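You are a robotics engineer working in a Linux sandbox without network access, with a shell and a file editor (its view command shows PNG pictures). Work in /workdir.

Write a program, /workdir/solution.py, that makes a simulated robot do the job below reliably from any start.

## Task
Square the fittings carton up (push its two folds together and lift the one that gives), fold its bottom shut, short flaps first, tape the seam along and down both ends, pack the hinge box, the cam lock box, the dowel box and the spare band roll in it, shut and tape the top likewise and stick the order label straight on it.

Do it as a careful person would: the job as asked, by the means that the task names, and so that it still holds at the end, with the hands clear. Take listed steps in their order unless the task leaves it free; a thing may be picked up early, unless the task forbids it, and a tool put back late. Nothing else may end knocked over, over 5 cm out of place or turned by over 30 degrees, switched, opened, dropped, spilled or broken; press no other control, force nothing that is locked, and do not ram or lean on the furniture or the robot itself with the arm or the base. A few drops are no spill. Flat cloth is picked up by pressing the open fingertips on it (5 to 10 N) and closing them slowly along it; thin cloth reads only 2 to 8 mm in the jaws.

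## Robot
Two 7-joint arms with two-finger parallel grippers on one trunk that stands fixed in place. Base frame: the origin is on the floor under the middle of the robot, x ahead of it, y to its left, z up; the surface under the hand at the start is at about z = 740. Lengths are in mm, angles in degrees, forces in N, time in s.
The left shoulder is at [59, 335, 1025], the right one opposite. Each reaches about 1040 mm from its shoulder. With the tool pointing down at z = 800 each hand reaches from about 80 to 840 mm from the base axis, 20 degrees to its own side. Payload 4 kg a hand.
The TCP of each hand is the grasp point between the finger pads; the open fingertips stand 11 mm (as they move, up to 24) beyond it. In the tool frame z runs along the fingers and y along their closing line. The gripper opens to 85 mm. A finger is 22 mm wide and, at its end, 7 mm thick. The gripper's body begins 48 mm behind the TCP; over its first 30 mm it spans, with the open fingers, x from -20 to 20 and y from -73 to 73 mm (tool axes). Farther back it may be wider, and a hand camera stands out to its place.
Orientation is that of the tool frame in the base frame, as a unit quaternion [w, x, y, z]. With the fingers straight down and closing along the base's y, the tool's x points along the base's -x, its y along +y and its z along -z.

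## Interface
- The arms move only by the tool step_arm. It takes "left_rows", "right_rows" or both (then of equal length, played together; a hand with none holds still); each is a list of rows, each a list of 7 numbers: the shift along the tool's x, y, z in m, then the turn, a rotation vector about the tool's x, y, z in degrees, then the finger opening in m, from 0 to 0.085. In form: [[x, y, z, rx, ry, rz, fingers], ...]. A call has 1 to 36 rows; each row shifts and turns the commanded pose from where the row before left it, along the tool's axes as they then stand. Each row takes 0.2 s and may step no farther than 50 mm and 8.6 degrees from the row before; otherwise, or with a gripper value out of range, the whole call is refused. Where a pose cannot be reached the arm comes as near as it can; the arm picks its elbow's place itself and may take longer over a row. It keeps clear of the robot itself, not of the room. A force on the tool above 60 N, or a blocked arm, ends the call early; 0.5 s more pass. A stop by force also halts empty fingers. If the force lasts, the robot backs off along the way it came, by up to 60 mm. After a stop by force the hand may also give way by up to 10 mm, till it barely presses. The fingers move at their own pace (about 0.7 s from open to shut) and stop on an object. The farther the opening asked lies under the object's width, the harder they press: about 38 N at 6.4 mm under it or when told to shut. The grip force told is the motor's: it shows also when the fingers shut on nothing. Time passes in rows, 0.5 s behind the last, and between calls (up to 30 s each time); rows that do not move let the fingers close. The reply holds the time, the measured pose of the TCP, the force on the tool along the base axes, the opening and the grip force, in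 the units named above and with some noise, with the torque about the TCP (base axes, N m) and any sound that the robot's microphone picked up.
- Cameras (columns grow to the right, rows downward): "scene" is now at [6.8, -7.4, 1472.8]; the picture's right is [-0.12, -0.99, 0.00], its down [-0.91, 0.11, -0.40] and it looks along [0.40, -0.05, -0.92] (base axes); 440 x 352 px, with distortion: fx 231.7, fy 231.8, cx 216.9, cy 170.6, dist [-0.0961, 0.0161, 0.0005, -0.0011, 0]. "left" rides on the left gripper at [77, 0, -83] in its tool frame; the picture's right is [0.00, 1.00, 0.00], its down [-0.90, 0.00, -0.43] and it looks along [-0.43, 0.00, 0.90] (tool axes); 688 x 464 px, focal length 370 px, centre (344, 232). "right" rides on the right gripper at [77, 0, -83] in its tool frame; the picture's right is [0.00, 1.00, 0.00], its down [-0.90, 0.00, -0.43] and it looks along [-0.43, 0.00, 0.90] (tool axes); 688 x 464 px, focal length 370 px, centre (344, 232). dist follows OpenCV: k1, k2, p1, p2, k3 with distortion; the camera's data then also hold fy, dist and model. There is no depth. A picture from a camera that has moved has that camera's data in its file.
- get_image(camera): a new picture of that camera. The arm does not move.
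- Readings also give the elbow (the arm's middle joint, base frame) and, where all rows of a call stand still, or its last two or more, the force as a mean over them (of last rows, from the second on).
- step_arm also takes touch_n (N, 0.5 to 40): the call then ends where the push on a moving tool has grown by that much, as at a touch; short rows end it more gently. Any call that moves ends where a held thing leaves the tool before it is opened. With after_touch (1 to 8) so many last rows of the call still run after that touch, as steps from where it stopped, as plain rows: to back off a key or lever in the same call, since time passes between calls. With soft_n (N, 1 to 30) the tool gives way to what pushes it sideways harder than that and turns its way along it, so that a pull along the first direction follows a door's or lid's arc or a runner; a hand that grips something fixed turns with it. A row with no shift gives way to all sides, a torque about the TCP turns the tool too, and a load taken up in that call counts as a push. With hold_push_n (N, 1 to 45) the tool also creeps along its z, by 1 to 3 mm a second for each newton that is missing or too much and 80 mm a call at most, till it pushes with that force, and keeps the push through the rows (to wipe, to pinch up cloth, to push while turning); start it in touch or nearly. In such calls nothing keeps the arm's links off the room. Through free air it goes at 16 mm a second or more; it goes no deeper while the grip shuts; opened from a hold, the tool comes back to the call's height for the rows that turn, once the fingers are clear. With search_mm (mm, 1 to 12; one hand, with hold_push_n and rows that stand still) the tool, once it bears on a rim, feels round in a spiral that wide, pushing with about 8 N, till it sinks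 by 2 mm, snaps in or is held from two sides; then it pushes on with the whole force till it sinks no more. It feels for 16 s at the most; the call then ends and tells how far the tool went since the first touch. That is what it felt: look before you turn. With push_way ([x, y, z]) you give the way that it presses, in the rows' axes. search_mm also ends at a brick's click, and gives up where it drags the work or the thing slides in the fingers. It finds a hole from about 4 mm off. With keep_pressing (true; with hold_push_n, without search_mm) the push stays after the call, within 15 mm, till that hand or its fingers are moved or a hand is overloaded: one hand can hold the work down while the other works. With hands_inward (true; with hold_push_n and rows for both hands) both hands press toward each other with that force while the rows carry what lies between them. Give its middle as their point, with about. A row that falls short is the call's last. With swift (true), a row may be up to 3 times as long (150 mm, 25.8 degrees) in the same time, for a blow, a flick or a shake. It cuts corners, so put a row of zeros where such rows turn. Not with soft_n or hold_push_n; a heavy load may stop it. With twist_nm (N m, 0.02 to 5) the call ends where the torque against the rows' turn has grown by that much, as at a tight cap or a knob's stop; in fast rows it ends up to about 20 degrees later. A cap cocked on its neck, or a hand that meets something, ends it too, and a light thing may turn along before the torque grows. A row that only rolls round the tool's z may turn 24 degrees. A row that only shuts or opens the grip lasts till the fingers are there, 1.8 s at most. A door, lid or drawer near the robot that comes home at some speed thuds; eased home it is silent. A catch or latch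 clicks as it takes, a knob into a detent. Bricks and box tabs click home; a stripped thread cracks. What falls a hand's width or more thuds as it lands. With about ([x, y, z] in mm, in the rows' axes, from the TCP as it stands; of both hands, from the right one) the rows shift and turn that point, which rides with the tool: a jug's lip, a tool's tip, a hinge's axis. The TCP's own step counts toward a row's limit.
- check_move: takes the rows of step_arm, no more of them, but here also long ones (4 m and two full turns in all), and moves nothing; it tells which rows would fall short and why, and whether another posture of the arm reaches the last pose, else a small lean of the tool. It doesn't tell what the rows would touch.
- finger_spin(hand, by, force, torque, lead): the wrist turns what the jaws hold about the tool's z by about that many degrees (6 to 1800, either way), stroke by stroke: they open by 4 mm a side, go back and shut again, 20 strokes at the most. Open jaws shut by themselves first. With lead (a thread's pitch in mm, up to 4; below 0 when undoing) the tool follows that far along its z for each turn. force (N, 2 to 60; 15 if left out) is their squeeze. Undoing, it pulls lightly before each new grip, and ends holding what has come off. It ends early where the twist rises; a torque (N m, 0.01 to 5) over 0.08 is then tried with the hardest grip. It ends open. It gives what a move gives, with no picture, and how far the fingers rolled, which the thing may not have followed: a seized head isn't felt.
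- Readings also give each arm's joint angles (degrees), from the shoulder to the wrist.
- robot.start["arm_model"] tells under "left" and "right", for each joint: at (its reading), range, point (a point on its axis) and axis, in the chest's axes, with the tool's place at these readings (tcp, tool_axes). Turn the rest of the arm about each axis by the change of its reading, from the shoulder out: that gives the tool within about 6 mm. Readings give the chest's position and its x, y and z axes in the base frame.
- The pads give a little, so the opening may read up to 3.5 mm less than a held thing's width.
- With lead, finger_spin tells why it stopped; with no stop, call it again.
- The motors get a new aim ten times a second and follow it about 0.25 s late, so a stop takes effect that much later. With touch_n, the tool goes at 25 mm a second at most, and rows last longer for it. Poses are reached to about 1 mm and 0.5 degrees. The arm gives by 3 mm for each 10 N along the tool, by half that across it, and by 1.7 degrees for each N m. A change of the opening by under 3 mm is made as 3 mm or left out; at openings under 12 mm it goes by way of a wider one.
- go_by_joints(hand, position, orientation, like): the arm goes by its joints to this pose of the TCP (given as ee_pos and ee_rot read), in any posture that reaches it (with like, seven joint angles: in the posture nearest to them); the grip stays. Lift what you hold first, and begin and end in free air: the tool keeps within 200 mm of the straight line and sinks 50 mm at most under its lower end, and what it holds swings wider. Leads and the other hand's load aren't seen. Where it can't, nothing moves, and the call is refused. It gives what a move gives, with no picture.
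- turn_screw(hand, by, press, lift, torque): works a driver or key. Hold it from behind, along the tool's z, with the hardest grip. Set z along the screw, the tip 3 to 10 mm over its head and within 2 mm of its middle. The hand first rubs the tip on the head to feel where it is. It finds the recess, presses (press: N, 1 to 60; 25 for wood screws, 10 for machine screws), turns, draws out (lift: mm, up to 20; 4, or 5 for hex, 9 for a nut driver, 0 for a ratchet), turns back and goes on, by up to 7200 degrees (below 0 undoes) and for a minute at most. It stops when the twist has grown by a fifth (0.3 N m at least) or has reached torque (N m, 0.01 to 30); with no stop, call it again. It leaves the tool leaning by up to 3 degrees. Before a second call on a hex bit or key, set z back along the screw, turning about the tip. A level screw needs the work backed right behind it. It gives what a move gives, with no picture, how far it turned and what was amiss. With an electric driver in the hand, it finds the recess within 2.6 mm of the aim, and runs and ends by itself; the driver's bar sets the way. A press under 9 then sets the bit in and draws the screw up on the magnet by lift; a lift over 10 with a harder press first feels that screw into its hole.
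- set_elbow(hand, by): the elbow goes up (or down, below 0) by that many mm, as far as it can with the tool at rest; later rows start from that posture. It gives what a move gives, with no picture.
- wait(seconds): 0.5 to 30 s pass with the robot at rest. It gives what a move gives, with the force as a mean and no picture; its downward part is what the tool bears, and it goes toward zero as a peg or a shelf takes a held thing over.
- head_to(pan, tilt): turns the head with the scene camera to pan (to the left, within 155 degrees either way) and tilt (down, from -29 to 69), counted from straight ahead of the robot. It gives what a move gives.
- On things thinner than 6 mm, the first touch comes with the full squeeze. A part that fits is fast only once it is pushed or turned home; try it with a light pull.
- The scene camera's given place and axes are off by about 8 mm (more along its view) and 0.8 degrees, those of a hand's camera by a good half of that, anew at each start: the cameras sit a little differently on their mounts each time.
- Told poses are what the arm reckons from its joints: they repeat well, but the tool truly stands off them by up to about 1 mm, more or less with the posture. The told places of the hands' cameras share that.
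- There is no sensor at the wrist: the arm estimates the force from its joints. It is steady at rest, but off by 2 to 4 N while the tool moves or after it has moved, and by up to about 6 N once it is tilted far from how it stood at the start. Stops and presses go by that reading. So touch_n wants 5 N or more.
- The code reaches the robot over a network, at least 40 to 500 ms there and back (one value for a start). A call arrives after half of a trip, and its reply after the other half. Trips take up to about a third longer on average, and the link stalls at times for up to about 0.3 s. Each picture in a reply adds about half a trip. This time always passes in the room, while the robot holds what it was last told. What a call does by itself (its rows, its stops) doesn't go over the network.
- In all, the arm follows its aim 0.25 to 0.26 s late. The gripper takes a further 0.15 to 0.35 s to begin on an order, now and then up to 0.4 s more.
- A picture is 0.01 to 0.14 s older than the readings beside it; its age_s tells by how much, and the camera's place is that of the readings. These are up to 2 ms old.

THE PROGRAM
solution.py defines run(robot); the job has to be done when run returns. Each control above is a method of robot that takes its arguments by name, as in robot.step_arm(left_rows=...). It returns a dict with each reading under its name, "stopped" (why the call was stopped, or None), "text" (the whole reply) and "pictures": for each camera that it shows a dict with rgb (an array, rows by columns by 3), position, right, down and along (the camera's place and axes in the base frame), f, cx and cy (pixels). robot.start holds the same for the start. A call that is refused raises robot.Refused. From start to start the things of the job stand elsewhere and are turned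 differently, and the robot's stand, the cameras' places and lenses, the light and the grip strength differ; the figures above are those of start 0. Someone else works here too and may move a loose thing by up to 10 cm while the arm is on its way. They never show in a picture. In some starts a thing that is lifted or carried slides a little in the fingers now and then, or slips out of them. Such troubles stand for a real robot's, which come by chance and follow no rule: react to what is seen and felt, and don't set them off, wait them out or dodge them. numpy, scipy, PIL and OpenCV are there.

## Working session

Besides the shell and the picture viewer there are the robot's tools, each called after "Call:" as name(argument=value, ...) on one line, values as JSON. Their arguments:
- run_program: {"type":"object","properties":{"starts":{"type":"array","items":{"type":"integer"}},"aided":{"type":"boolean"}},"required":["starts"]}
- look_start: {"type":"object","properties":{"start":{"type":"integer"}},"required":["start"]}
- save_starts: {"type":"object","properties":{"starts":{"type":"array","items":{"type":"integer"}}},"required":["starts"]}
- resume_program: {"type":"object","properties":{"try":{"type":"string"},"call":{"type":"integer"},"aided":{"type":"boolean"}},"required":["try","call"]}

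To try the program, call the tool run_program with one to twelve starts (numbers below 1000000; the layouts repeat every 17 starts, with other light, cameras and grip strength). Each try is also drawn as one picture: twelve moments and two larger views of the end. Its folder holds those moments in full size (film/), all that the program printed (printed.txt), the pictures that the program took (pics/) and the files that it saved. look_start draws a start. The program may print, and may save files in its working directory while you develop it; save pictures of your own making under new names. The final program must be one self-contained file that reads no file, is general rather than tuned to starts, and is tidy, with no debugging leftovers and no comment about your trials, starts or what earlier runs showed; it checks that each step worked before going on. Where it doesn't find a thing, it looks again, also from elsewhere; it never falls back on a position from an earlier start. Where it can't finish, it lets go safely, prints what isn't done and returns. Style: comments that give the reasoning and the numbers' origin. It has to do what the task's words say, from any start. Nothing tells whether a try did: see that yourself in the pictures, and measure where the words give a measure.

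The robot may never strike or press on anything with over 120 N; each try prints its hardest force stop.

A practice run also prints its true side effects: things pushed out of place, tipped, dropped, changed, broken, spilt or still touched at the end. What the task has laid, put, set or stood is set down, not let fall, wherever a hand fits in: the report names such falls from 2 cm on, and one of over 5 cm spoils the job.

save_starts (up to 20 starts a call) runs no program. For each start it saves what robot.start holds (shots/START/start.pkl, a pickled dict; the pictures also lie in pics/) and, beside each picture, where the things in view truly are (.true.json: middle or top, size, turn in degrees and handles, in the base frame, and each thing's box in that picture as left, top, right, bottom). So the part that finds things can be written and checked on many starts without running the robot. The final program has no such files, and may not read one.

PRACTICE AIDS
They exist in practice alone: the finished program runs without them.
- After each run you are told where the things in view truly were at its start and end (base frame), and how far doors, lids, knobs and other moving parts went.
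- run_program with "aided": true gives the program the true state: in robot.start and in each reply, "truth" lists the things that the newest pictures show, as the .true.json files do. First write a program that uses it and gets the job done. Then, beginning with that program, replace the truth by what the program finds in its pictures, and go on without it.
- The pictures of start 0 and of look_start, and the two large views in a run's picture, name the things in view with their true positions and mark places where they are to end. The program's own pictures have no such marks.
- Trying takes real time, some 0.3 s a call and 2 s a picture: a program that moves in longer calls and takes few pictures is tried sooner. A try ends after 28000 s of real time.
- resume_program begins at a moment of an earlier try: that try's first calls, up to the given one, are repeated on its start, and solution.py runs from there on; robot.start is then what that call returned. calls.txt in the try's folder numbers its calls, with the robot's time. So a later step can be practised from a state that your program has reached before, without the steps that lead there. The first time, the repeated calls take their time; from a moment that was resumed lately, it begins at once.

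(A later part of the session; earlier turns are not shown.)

```bash
cd /workdir && ls && cat mk.sh res.sh ev.sh && wc -l src/*.py | tail -60 && diff -r src_075 src | head -150
```

```text
__pycache__
cs.py
dev
ed.py
ends.py
ev.sh
fake.py
feas.py
feas2.py
fit.py
fit2.py
fv.sh
inside.py
kin.py
lab.py
last.sh
lay.py
lg.sh
m.py
mk.sh
pics
res.sh
runs
see.sh
sh.sh
shots
solution.py
solution_065.bak
solution_068.bak
solution_071.bak
solution_075.bak
src
src_047
src_050
src_054
src_056
src_058
src_059
src_060
src_062
src_064
src_065
src_068
src_071
src_075
src_old
start0
sub.py
summ.py
summ2.py
t1.py
t10.py
t11.py
t12.py
t13.py
t14.py
t15.py
t16.py
t17.py
t18.py
t19.py
t2.py
t20.py
t21.py
t22.py
t23.py
t24.py
t25.py
t26.py
t27.py
t28.py
t29.py
t3.py
t4.py
t5.py
t6.py
t9.py
tables.json
ut.py
v
vt.py
#!/bin/bash
cd /workdir; cat $(for f in "$@"; do echo src/$f.py; done) > solution.py; python3 -m py_compile solution.py
#!/bin/bash
# res.sh run call [extra src]: solution.py that resumes from that state
cd /workdir; r=$1; c=$2; shift; shift
echo "STATE = $(cat runs/$r/state$c.txt)" > src/state.py; ./mk.sh core eyes skills job dbg state "$@"
#!/bin/bash
# ev.sh dir pattern [after] [before]
sed 's/ *#.*//; s/the commanded pose.*//; s/the force on the tool changed by as much as was asked/TOUCH/; s/ cpu.*//' /workdir/runs/$1/log.txt | grep -E -A${3:-0} -B${4:-0} "$2" | cut -c1-${W:-190}
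   439 src/core.py
   156 src/dbg.py
    18 src/e1.py
    20 src/e10.py
     4 src/e11.py
    21 src/e2.py
    20 src/e3.py
    18 src/e4.py
    23 src/e5.py
    19 src/e6.py
    15 src/e7.py
    23 src/e8.py
    10 src/e9.py
   624 src/eyes.py
   412 src/job.py
    38 src/job0.py
    33 src/plan.py
    21 src/rec.py
  1000 src/skills.py
     1 src/state.py
     4 src/stop5.py
     3 src/stop7.py
    14 src/vis.py
  2936 total
diff -r src_075/core.py src/core.py
326c326
<     def move(self, mm=40, deg=7, rest=1, touch=None, **ways):
---
>     def move(self, mm=40, deg=7, rest=1, touch=None, wary=None, **ways):
329c329
<         Returns whether it ended at a touch."""
---
>         Returns whether it ended at a touch; wary is a touch that counts only once something has left the fingertips."""
350c350
<             stops += 1
---
>             stops, touch = stops + 1, touch or wary
diff -r src_075/skills.py src/skills.py
262c262,263
<     body.move(mm=15, deg=5, rest=2, **plan.poses(-7, slice(1, None)))
---
>     # If it slides on the way, the fingers may get onto a flap and then come down on the rim.
>     expect(not body.move(mm=15, deg=5, rest=2, wary=25, **plan.poses(-7, slice(1, None))), 'the carton has slid in the hands')
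304,310c305,331
<     box = approach(body, eyes, CARTON, hover, *HANDS, SCENE).facing(-90)
<     body.feel(**{h: pose(box, h, 0, 18) for h in HANDS})
<     body.move(mm=8, **{h: [pose(box, h, a) for a in range(0, 91, 15)] for h in HANDS})
<     stopped = body.move(mm=5, touch=20, **{h: [pose(box, h, a) for a in (105, 118, 130)] for h in HANDS})
<     body.wait(CREASE_TIME)
<     body.move(mm=8, **{h: [pose(box, h, a) for a in (115, 100, 85, 62)[2 * stopped:]] for h in HANDS})
<     body.shift(**{h: 90 * Z - SIDE[h] * 70 * box.u for h in HANDS})
---
>     def lay_flat(box, *hands):
>         body.move(mm=8, **{h: [pose(box, h, a) for a in range(0, 91, 15)] for h in hands})
> 
>     def fold(box, backing):
>         body.feel(**{h: pose(box, h, 0, 18) for h in HANDS})
>         if backing:
>             body.feel(**{backing: [shifted(pose(box, backing, 0, gap), -70 * Z) for gap in (18, 1)]})
>             lay_flat(box, *set(HANDS) - {backing})
>             body.move(**{backing: pose(box, backing, 0, 18)})
>             lay_flat(box, backing)
>         else:
>             lay_flat(box, *HANDS)
>         stopped = body.move(mm=5, touch=20, **{h: [pose(box, h, a) for a in (105, 118, 130)] for h in HANDS})
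>         body.wait(CREASE_TIME)
>         body.move(mm=8, **{h: [pose(box, h, a) for a in (115, 100, 85, 62)[2 * stopped:]] for h in HANDS})
>         body.shift(**{h: 90 * Z - SIDE[h] * 70 * box.u for h in HANDS})
> 
>     # If one flap was bent in already, the other pushes the carton away and stays up. Then a hand backs the wall.
>     box, backing = approach(body, eyes, CARTON, hover, *HANDS, SCENE).facing(-90), None
>     for _ in range(3):
>         fold(box, backing)
>         before, box = box, approach(body, eyes, CARTON, hover, *HANDS, SCENE).facing(-90)
>         pushed = (box.middle - before.middle) @ before.u
>         if abs(pushed) < 25:
>             return
>         backing = RIGHT if pushed > 0 else LEFT
>     raise Trouble('the carton gives way in place of its short flaps')
diff -r src_075/state.py src/state.py
1c1
< STATE = {'job': {'stage': 5, 'surveyed': True, 'labelled': False, 'across': ('P', 642.0, 120.0, 864.0, -90.0), 'spot': ('P', 606.0, 120.0, 864.0, -25.0), 'gun_home': ('P', 580.0358470355218, -262.81735035007034, 740.0, 0.1721627704215568), 'label_way': None, 'tape_good': True, 'checked': [], 'retaped': [], 'maybe_inside': [], 'lost': [], 'flaws': [], 'failures': [0, 0, 0, 0, 0, 0, 0, 0, 0, 0, 0]}, 'ids': {'carton': 5, 'tape gun': 0, 'order label': 0, 'hinge box': 0, 'cam lock box': 0, 'dowel box': 0, 'spare band roll': 0}, 'eyes': {'error': {'scene': ('A', [2.588372956340121, -1.8259002603541938, -1.2280636070074522, 0.315574463613667, 0.4090143904214117, 0.16433920252123219]), 'left': ('A', [0.5412111565703883, -2.2411442276714264, -5.834797715984776, 0.3089351739739913, 0.038928819251796296, -0.3375478395472543]), 'right': ('A', [2.6839573198608218, 2.2601730855419953, 0.6540801424174331, 0.14438149651159773, 0.05756541639379588, -0.1455033203275702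])}, 'front': 434, 'right': -596, 'left': 604, 'leaflet': [(812.9599999999999, -263.0), (847.36, 167.0)], 'tint': {'scene': ('A', [1.086737036705017, 0.9819360375404358, 0.9316005706787109]), 'left': ('A', [1.044358491897583, 0.991075873374939, 0.963414192199707]), 'right': ('A', [1.0680819749832153, 0.9937801957130432, 0.9375463128089905])}, 'level': ('A', [-0.7973619214348756, 0.0007458649270297511, 0.4026439624923004]), 'place': {'carton': ('P', 605.1263821651818, 117.66865260627162, 864.0, -24.55667658830598), 'order label': ('P', 545.775011091168, -393.7982616243005, 815.0, -352.2253452073432), 'hinge box': ('P', 674.0052055685103, 402.9968950938737, 740.0, -143.14699464666595), 'cam lock box': ('P', 532.6452289767817, 429.7309523963911, 740.0, -113.06956038963278), 'dowel box': ('P', 507.0, 544.0, 740.0, 0.0), 'spare band roll': ('P', 861.5062667465255, 281.943798394284, 740.0, 3.7773541763039056), 'tape gun': ('P', 579.8199815740757, -263.2148192468879, 740.0, -0.2825397631918937)}, 'values': {'carton': None, 'tape gun': ('A', []), 'order label': ('A', []), 'hinge box': ('A', []), 'cam lock box': ('A', []), 'dowel box': None, 'spare band roll': ('A', [])}}, 'aim': {'left': (('A', [639.097007795542, 221.1291203876329, 1029.511826384212]), ('A', [[-0.2938687466058748, -0.9095506140598137, -0.29386874660587486], [-0.6431494070340826, 0.4155931670076106, -0.6431494070340825], [0.7071067811865475, 5.83650913468724e-18, -0.7071067811865477]]), 60), 'right': (('A', [578.8201040948079, -262.8210034341981, 1016.9889739215915]), ('A', [[0.9998774794020387, 0.0030048026715462635, 0.01536220509990966], [0.0030044480846959662, -0.9999954855702629, 4.6160603313850144e-05], [0.015362274451818281, -3.1092086888615305e-19, -0.9998819932990433]]), 50)}, 'carrying': {}, 'width': {'left':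 44.5, 'right': 22.0}, 'wall': -741, 'call': 196}
---
> STATE = {'job': {'stage': 7, 'surveyed': True, 'labelled': False, 'across': ('P', 618.0, 180.0, 864.0, -90.0), 'spot': ('P', 618.0, 160.0, 864.0, -15.0), 'gun_home': ('P', 621.9274667239127, -162.51497388096118, 740.0, -8.457603525563712), 'label_way': None, 'tape_good': True, 'checked': [5], 'retaped': [], 'maybe_inside': [], 'lost': [], 'flaws': [], 'failures': [0, 0, 0, 0, 0, 0, 0, 0, 0, 0, 0]}, 'ids': {'carton': 7, 'tape gun': 0, 'order label': 0, 'hinge box': 0, 'cam lock box': 0, 'dowel box': 0, 'spare band roll': 0}, 'eyes': {'error': {'scene': ('A', [5.440243961990017, 1.0487459004944615, 2.083890454727598, -0.3571933874247432, 1.0150174356948136, 0.049983806053163986]), 'left': ('A', [2.496910531638091, -1.7228576375455344, 6.5736531172920465, 0.20624006509918733, -0.06589884023637858, -0.6741981541456814]), 'right': ('A', [0.9670904123359066, -1.4441337373332384, -8.775741145267272, 0.23374311715108742, -0.23127310237090237, -0.27209493448533667])}, 'front': 434, 'right': -496, 'left': 704, 'leaflet': [(899.1, -11.0), (856.1000000000001, 419.0)], 'tint': {'scene': ('A', [1.0750529766082764, 0.9948620796203613, 0.9302254915237427]), 'left': ('A', [1.0996860265731812, 0.9913548827171326, 0.9084839224815369]), 'right': ('A', [1.0742377042770386, 0.9965730905532837, 0.9291709065437317])}, 'level': ('A', [-0.9003375781226269, -0.0003773636406789788, 1.4400278059475107]), 'place': {'carton': ('P', 618.0, 180.0, 789.5, -90.0), 'order label': ('P', 731.5903398616693, -338.4506749735061, 815.0, -346.0091614882125), 'hinge box': ('P', 731.1974357567374, 509.9536852279896, 740.0, -171.61684093421073), 'cam lock box': ('P', 622.1321182288733, 459.65978343603666, 740.0, -88.3693866475995), 'dowel box': ('P', 538.2755213550928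, 439.8896766921385, 740.0, -41.12184749016773), 'spare band roll': ('P', 539.7474091627581, 609.283024674948, 740.0, -27.955849270057186), 'tape gun': ('P', 620.4475320586724, -163.27365549995108, 740.0, -8.804520327188504)}, 'values': {'carton': None, 'tape gun': ('A', []), 'order label': ('A', []), 'hinge box': ('A', []), 'cam lock box': ('A', []), 'dowel box': ('A', []), 'spare band roll': ('A', [])}}, 'aim': {'left': (('A', [615.5024790697594, 359.1902083097247, 994.3208750046244]), ('A', [[0.14096295496814765, 0.9659258262890683, 0.21706391555122337], [0.8386705679454239, 5.778349179940706e-17, -0.5446390350150273], [-0.526080909926171, 0.25881904510252085, -0.810093561327006]]), 60), 'right': (('A', [615.5024790697594, 0.8097916902752722, 994.3208750046244]), ('A', [[0.14096295496814779, -0.9659258262890685, 0.21706391555122334], [-0.8386705679454239, -8.099438627873751e-17, 0.5446390350150273], [-0.5260809099261711, -0.2588190451025208, -0.810093561327006]]), 60)}, 'carrying': {}, 'width': {'right': 22.1}, 'wall': -641, 'call': 234}
Only in src: stop7.py
```

```bash
cd /workdir; ls runs | tail -20
```

```text
074_start253
074_start3
074_start4
074_start7
074_start9
075_start260
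075_start261
075_start262
075_start263
075_start264
075_start265
075_start266
075_start267
075_start268
075_start269
075_start270
075_start271
076_start264
077_start264
078_start264
```

```bash
cd /workdir && cat src/core.py
```

```text
"""Squares up, folds, tapes, packs and labels the fittings carton with two arms.

Each thing is known as a few convex solids of one colour. Their outlines are fitted to the pictures before every
step, since things may be moved. The carton goes through a fixed row of forms, so the same fit checks that the
last step worked and, after a mishap, tells where to go on. Lengths are in mm, angles in degrees, forces in N.
"""
import math
import re
from contextlib import suppress
from itertools import product

import cv2
import numpy as np
from scipy.optimize import least_squares
from scipy.spatial import KDTree
from scipy.spatial.distance import cdist
from scipy.spatial.transform import Rotation

LEFT, RIGHT = 'left', 'right'
HANDS = (LEFT, RIGHT)
SIDE = {LEFT: 1, RIGHT: -1}
X, Y, Z = np.eye(3)
TABLE = 740.0


class Trouble(Exception):
    """A step did not work out."""


class Slipped(Trouble):
    """What a hand carried has left its fingers."""


class FellShort(Trouble):
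    """A hand did not get where it was sent."""


class Refusal(Trouble):
    """The robot would not make a move."""


def expect(good, what):
    if not good:
        raise Trouble(what)


# ---------------------------------------------------------------- geometry

def vec(*a):
    return np.array(a, float)


def norm(v):
    return float(np.linalg.norm(v))


def unit(v):
    return np.asarray(v, float) / norm(v)


def sin(a):
    return math.sin(math.radians(a))


def cos(a):
    return math.cos(math.radians(a))


def wrap(a, period=360):
    return (a + period / 2) % period - period / 2


def heading(yaw):
    return vec(cos(yaw), sin(yaw), 0)


def yaw_of(v):
    return math.degrees(math.atan2(v[1], v[0]))


def turned(axis, angle):
    return Rotation.from_rotvec(unit(axis) * math.radians(angle)).as_matrix()


def rotvec(R):
    return Rotation.from_matrix(R).as_rotvec()


def matrix(rv):
    return Rotation.from_rotvec(rv).as_matrix()


def skew(vectors):
    """The matrices of the cross products with these vectors."""
    return np.tensordot(vectors, [[[0, 0, 0], [0, 0, -1], [0, 1, 0]], [[0, 0, 1], [0, 0, 0], [-1, 0, 0]],
                                  [[0, -1, 0], [1, 0, 0], [0, 0, 0]]], 1)


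def frame(z, x):
    """Tool axes with the fingers along z and the camera on the side of x."""
    z = unit(z)
    x = unit(x - z * (z @ x))
    return np.column_stack([x, np.cross(z, x), z])


def leaning(way, angle):
    """Direction of fingers that point down and, by angle, toward way."""
    return -Z * cos(angle) + way * sin(angle)


def tip_length(opening):
    """How far the fingertips stand beyond the TCP; they swing on an arc."""
    return float(np.interp(opening, [0, 20, 40, 60, 85], [23, 23.5, 21.8, 18, 10.3]))


def by_tip(point, R, opening=0):
    """The pose that has the middle between the fingertips at point."""
    return point - R[:, 2] * tip_length(opening), R, opening


def shifted(pose, by):
    return (pose[0] + by,) + tuple(pose[1:])


def despite(slide, pose):
    """The pose that brings a thing which has slid in the fingers to where it would be at pose."""
    R = pose[1] @ turned(Y, -slide[2])
    return (pose[0] - R @ (slide[0], 0, slide[1]), R) + tuple(pose[2:])


class Place:
    """A thing's middle and yaw; u runs along it and w across, to the left of u."""

    def __init__(self, x, y, z, yaw):
        self.middle, self.yaw = vec(x, y, z), yaw
        self.u, self.w = heading(yaw), heading(yaw + 90)

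    def at(self, u=0, w=0, z=0):
        return self.middle + u * self.u + w * self.w + z * Z

    def put(self, points):
        """From the thing's own axes into the robot's."""
        return self.middle + points @ np.array([self.u, self.w, Z])

    def near(self, other, mm, deg):
        return norm((other.middle - self.middle)[:2]) < mm and abs(wrap(other.yaw - self.yaw, 180)) < deg

    def but(self, z=None, yaw=None):
        return Place(*self.middle[:2], self.middle[2] if z is None else z, self.yaw if yaw is None else yaw)

    def toward(self, other, f):
        return Place(*self.middle + f * (other.middle - self.middle), self.yaw + f * (other.yaw - self.yaw))

    def facing(self, yaw):
        """The same place of a symmetric thing, with u as near to yaw as can be."""
        return self.but(yaw=yaw + wrap(self.yaw - yaw, 180))


# ---------------------------------------------------------------- the arms

UPPER_ARM, FOREARM, WRIST = 421.0, 315.0, 308.0     # by the arm model; the last is from the wrist's bend to the TCP
END_MARGIN = vec(20, 15, 20, 6, 20, 12, 20)         # degrees that each joint should stay off its ends
NEAR, FAR = 250, 730    # wrist to shoulder, with the elbow at the ends of its range


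class Arm:
    """Kinematics from the robot's own arm model, to choose poses that it can follow."""

    def __init__(self, model, chest):
        self.q0 = vec(*model['at'])
        self.limit, self.middle = np.max(model['range'], 1), np.mean(model['range'], 1)
        self.points = np.array(model['point']) + chest
        self.axes = np.array([unit(a) for a in model['axis']])
        self.cross = skew(self.axes)
        self.tcp = vec(*model['tcp']) + chest
        self.tool = matrix(rotvec(np.array(model['tool_axes']).T))
        self.shoulder = self.points[1]
        self.wall = -700        # y of the wall on the right

    def forward(self, q):
        R, t, points, axes = np.eye(3), np.zeros(3), [], []
        for p, a, K, d in zip(self.points, self.axes, self.cross, np.radians(q - self.q0)):
            points.append(R @ p + t)
            axes.append(R @ a)
            R = R @ (np.eye(3) + math.sin(d) * K + (1 - math.cos(d)) * K @ K)
            t = points[-1] - R @ p
        return R @ self.tcp + t, R @ self.tool, np.array(points), np.array(axes)

    def _jacobian(self, q):
        p, R, points, axes = self.forward(q)
        return p, R, np.vstack([np.einsum('ijk,ik->ji', skew(axes), p - points) / 300, axes.T])

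    def follow(self, q, pose):
        """The joints at pose and the miss in mm, if the arm goes there from q by the least joint motion, as it does."""
        for _ in range(12):
            p, R, J = self._jacobian(q)
            miss = np.r_[(pose[0] - p) / 300, rotvec(pose[1] @ R.T)]
            if norm(miss) < .005:
                break
            dq = J.T @ np.linalg.solve(J @ J.T + 1e-4 * np.eye(6), miss * min(1, .25 / norm(miss)))
            q = np.clip(q + np.degrees(dq), -self.limit + 2 * self.middle, self.limit)
        return q, 300 * norm(miss)

    def swivel(self, q):
        """How far the elbow is swung outward from straight up, about the line from shoulder to wrist."""
        points = self.forward(q)[2]
        line = unit(points[5] - points[1])
        up = unit(Z - line * line[2])
        elbow = points[3] - points[1]
        return math.degrees(math.atan2(elbow @ np.cross(up, line) * np.sign(self.shoulder[1]), elbow @ up))

    def postures(self, pose, bend=1):
        """Joint angles for a pose with the elbow swung out by various angles, and the wrist bent that way (1 or -1).

        They are worked out for an arm without its small offsets, which stands straight up at zero, and then refined."""
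        out = pose[0] - WRIST * pose[1][:, 2] - self.shoulder
        line, d = unit(out), np.clip(norm(out), NEAR, FAR)
        up = unit(Z - line * line[2])
        along = (d * d + UPPER_ARM ** 2 - FOREARM ** 2) / (2 * d)
        _, upright, _, axes = self.forward(np.zeros(7))
        for swivel in (0, 15, 28, 40, 52, 65, 80):
            aside = cos(swivel) * up + sin(swivel) * np.cross(up, line) * np.sign(self.shoulder[1])
            elbow = along * line + math.sqrt(UPPER_ARM ** 2 - along ** 2) * aside
            upper, fore = frame(elbow, line), frame(d * line - elbow, -elbow)
            a, b, c = Rotation.from_matrix(fore.T @ pose[1] @ upright.T).as_euler('ZYZ', True)
            q = vec(*Rotation.from_matrix(upper).as_euler('ZYZ', True), math.degrees(math.acos(upper[:, 2] @ fore[:, 2])),
                    a + 90 - 90 * bend, bend * b, c + 90 - 90 * bend)
            q, miss = self.follow(wrap(q) * np.sign(axes.sum(1)), pose)
            if miss < 2 and (abs(q - self.middle) < self.limit - self.middle - 3).all():
                yield q

    def strain(self, q, poses):
        """How badly the arm follows the poses from q: misses, joints near their ends, the elbow near the wall
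        or the table, inward or far out, the upper arm so upright that the shoulder may go over, and the forearm turned over."""
        worst = 0
        for pose in poses:
            q, miss = self.follow(q, pose)
            ends = np.maximum(0, abs(q - self.middle) - (self.limit - self.middle - END_MARGIN))
            swivel, joints = self.swivel(q), self.forward(q)[2]
            wall = max(0, self.wall + 90 - joints[:, 1].min(), TABLE + 190 - joints[3, 2])
            worst = max(worst, max(0, miss - 2) + (ends ** 2).sum() / 15 + (wall / 8) ** 2
                        + (max(0, 10 - swivel) / 8) ** 2 + (max(0, swivel - 50) / 20) ** 2
                        + (np.clip(16 - q[1], 0, 22) / 3.5) ** 2 + (max(0, abs(q[4]) - 105) / 12) ** 2)
        return worst

    def room(self, *poses):
        """The least margin of the poses in mm: to the wrist's reach, and at 4 mm a degree to the end of its bend."""
        margins = []
        for p, R, *_ in poses:
            out = p - WRIST * R[:, 2] - self.shoulder
            d = np.clip(norm(out), NEAR, FAR)
            elbow = math.acos((FOREARM ** 2 + d * d - UPPER_ARM ** 2) / (2 * FOREARM * d))
            bend = math.degrees(math.acos(unit(out) @ R[:, 2]) - .8 * elbow)
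            margins += [FAR - norm(out), norm(out) - NEAR - 20, 4 * (self.limit[5] - bend)]
        return min(margins)

    def within_reach(self, pose):
        """The pose, shifted toward or away from the shoulder as far as it needs."""
        out = unit(pose[0] - WRIST * pose[1][:, 2] - self.shoulder)
        tries = [shifted(pose, d * out) for d in (0, -15, 15, -30, 30, -50, 50, -75, 75, -100, 100, -130)]
        return max(tries, key=lambda t: min(self.room(t), 15))


class Body:
    """The robot, moved by absolute poses (position, axes, opening); None leaves a part as it is."""

    def __init__(self, robot):
        self.robot, self.now = robot, dict(robot.start)
        chest = vec(*self.now['chest position'])
        self.arm = {h: Arm(self.now['arm_model'][h], chest) for h in HANDS}
        self.aim = {h: (*self.pose(h), self.opening(h)) for h in HANDS}
        self.carrying, self.width = {}, {}      # by hand: the name of the thing, and the opening on it
        self.grasp, self.sagged = None, False   # how the gun is held; whether it has ever turned far in the jaws
        self.heard = ''                         # the sounds of late

    def call(self, name, **arguments):
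        try:
            reply = getattr(self.robot, name)(**arguments)
        except self.robot.Refused as refusal:
            raise Refusal(f'the robot refused {name}: {refusal}')
        self.now.update(reply)
        self.heard += ' '.join(re.findall('heard:(.*)', reply['text']))
        stop = reply.get('stopped') or ''
        if stop:    # any stop sets the aims of both hands to where they are
            self.aim = {h: (*self.pose(h), self.aim[h][2]) for h in HANDS}
        for h in self.carrying:
            if ('left the tool' in stop and h + ' hand' in stop or self.now[h + '_grip_force'] < 4
                    or self.opening(h) < self.width[h] / 2 - 1):
                raise Slipped(f'the {self.carrying.pop(h)} slipped out of the fingers')
        return reply

    def hold(self, hand, name):
        self.carrying[hand], self.width[hand] = name, self.opening(hand)

    def pose(self, hand):
        w, x, y, z = self.now[hand + '_ee_rot']
        return vec(*self.now[hand + '_ee_pos']), Rotation.from_quat([x, y, z, w]).as_matrix()

    def opening(self, hand):
        return self.now[hand + '_opening']

    def joints(self, hand):
        return vec(*self.now[hand + '_joint angles'])

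    def lag(self, hand):
        """How far the tool is held off its aim: about 0.7 mm per newton, and less noisy than the force."""
        return self.pose(hand)[0] - self.aim[hand][0]

    def wait(self, seconds):
        self.call('wait', seconds=seconds)

    def _rows(self, ways, mm, deg):
        """Cuts ways of equal length into steps of at most mm and deg."""
        rows, last = [], dict(self.aim)
        for goals in zip(*ways.values()):
            legs, n = {}, 1
            for h, goal in zip(ways, goals):
                new = tuple(a if b is None else b for a, b in zip(last[h], (*goal, None, None)))
                shift, turn = new[0] - last[h][0], rotvec(last[h][1].T @ new[1])
                n = max(n, math.ceil(max(norm(shift) / mm, math.degrees(norm(turn)) / deg) - 1e-6))
                legs[h], last[h] = (last[h], shift, turn, new[2]), new
            rows += [{h: (old[0] + shift * k / n, old[1] @ matrix(turn * k / n), opening)
                      for h, (old, shift, turn, opening) in legs.items()} for k in range(1, n + 1)]
        return rows

    def move(self, mm=40, deg=7, rest=1, touch=None, wary=None, **ways):
        """Moves the named hands together through a pose or a list of poses each.

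        Returns whether it ended at a touch; wary is a touch that counts only once something has left the fingertips."""
        ways = {h: way if isinstance(way, list) else [way] for h, way in ways.items()}
        rows = self._rows(ways, mm, deg)
        rows += rows[-1:] * rest
        stops = 0
        while rows:
            before, batch = dict(self.aim), {h + '_rows': [] for h in rows[0]}
            for row in rows[:36]:
                for h, (p, R, opening) in row.items():
                    p0, R0, _ = self.aim[h]
                    step = [*R0.T @ (p - p0) / 1000, *np.degrees(rotvec(R0.T @ R)), min(opening, 85) / 1000]
                    batch[h + '_rows'].append([float(v) for v in step])
                    self.aim[h] = row[h]
            stop = self.call('step_arm', **batch, **({'touch_n': touch} if touch else {}))['stopped']
            if not stop:
                rows = rows[36:]
                continue
            if touch and 'as much as was asked' in stop:
                return True
            expect('left the tool' in stop and stops < 4, stop)
            # Two fingertips that only rested on card count as a grip too: go on from there.
            stops, touch = stops + 1, touch or wary
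            done = re.search(r'row (\d+)', stop)
            rows = [{**before, **row} for row in rows[min(int(done[1]) if done else len(rows), len(rows), 36) - 1:]]
            rows = self._rows({h: [rows[0][h]] for h in HANDS}, mm, deg) + rows[1:]
        short = [h for h in ways if norm(self.lag(h)) > 24]
        for h in short:
            self.aim[h] = (*self.pose(h), self.aim[h][2])
        if short:
            raise FellShort(f'the {short[0]} hand did not get where it was sent')
        return False

    def feel(self, **ways):
        """Moves slowly where nothing should be, and stops at a push of 12 N, well over the reading's drift."""
        expect(not self.move(mm=5, deg=3, touch=12, **ways), 'something is in the way')

    def shift(self, mm=40, rest=1, **shifts):
        self.move(mm=mm, rest=rest, **{h: (self.aim[h][0] + by,) for h, by in shifts.items()})

    def grip(self, hand, opening):
        self.move(rest=3, **{hand: (None, None, opening)})

    def route(self, hand, goal):
        """The strain and the poses of a way to goal through free air, rolling the way round that suits the wrist."""
        arm, (p0, R0, _) = self.arm[hand], self.aim[hand]
        axis = np.cross(R0[:, 2], goal[1][:, 2])
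        tilt = axis / (norm(axis) + 1e-9) * math.atan2(norm(axis), R0[:, 2] @ goal[1][:, 2])
        roll = yaw_of(((matrix(tilt) @ R0).T @ goal[1])[:, 0])
        routes = []
        for r in (roll, roll - math.copysign(360, roll)):
            way = [arm.within_reach((p0 + f * (goal[0] - p0), matrix(f * tilt) @ R0 @ turned(Z, f * r), *goal[2:]))
                   for f in np.arange(1, 8) / 8] + [goal]
            routes.append((arm.strain(self.joints(hand), way) + abs(r) / 100, way))
            if routes[0][0] < 4:
                break
        return min(routes, key=lambda route: route[0])

    def by_joints(self, hand, pose, like):
        """Where that is refused, the arm has to find a posture as it goes."""
        try:
            self.call('go_by_joints', hand=hand, position=pose[0].tolist(), like=like.tolist(),
                      orientation=np.roll(Rotation.from_matrix(pose[1]).as_quat(), 1).tolist())
            self.aim[hand] = (*pose[:2], self.aim[hand][2])
        except Refusal:
            pass

    def settle(self, hand, poses):
        """In free air: takes the posture from which the arm follows these poses best, if that gains anything."""
        arm, q, here = self.arm[hand], self.joints(hand), self.aim[hand]
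        now = arm.strain(q, poses)
        if now < 2:
            return
        options = [(arm.strain(other, poses) + norm(other - q) / 100, other, here)
                   for bend in (1, -1) for other in arm.postures(here, bend)
                   if abs(other - q).max() < 100 or norm(arm.forward((q + other) / 2)[0] - here[0]) < 70]
        # Turning the wrist over swings the tool wide, so that is done high over the table and away from the other hand.
        raised = [arm.within_reach(shifted(here, f * max(0, 1150 - here[0][2]) * Z)) for f in (1, .5)]
        high = next((pose for pose in raised if arm.strain(q, [(p, here[1]) for p in np.linspace(here[0], pose[0], 6)])
                     < arm.strain(q, [here]) + 15), here)
        alone = all(norm(high[0] - self.aim[h][0]) > 220 for h in HANDS if h != hand)
        if alone and hand not in self.carrying and min([now] + [option[0] for option in options]) > 8:
            options += [(arm.strain(other, [here] + poses) + 5, other, high)
                        for bend in (1, -1) for other in arm.postures(high, bend)]
        strain, best, pose = min(options, key=lambda option: option[0], default=(now, q, here))
        if strain < now - 1:
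            if pose is not here:
                self.move(**{hand: pose})
            self.by_joints(hand, pose, best)
            if pose is not here:
                self.move(rest=2, **{hand: here})

    def fly(self, **goals):
        """Takes each hand through free air to a pose, or to the first of a list, ready for the rest of it."""
        goals = {h: goal if isinstance(goal, list) else [goal] for h, goal in goals.items()}
        ways = {}
        for h, poses in goals.items():
            strain, ways[h] = self.route(h, poses[0])
            if strain > 9:
                self.settle(h, ways[h] + poses[1:])
        try:
            self.move(mm=48, deg=8.4, rest=2, **ways)
        except FellShort:
            # A joint has come to its end. High over the table, an empty hand may go on by its joints.
            for h, (goal, *_) in goals.items():
                postures = list(self.arm[h].postures(goal))
                if postures and h not in self.carrying and min(goal[0][2], self.aim[h][0][2]) > TABLE + 200:
                    self.by_joints(h, goal, min(postures, key=lambda q: self.arm[h].strain(q, [goal])))
            self.move(rest=2, **{h: poses[0] for h, poses in goals.items()})
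        for h, poses in goals.items():
            self.settle(h, poses)
            self.aim[h] = (*self.pose(h), self.aim[h][2])       # relative rows add up small errors
```

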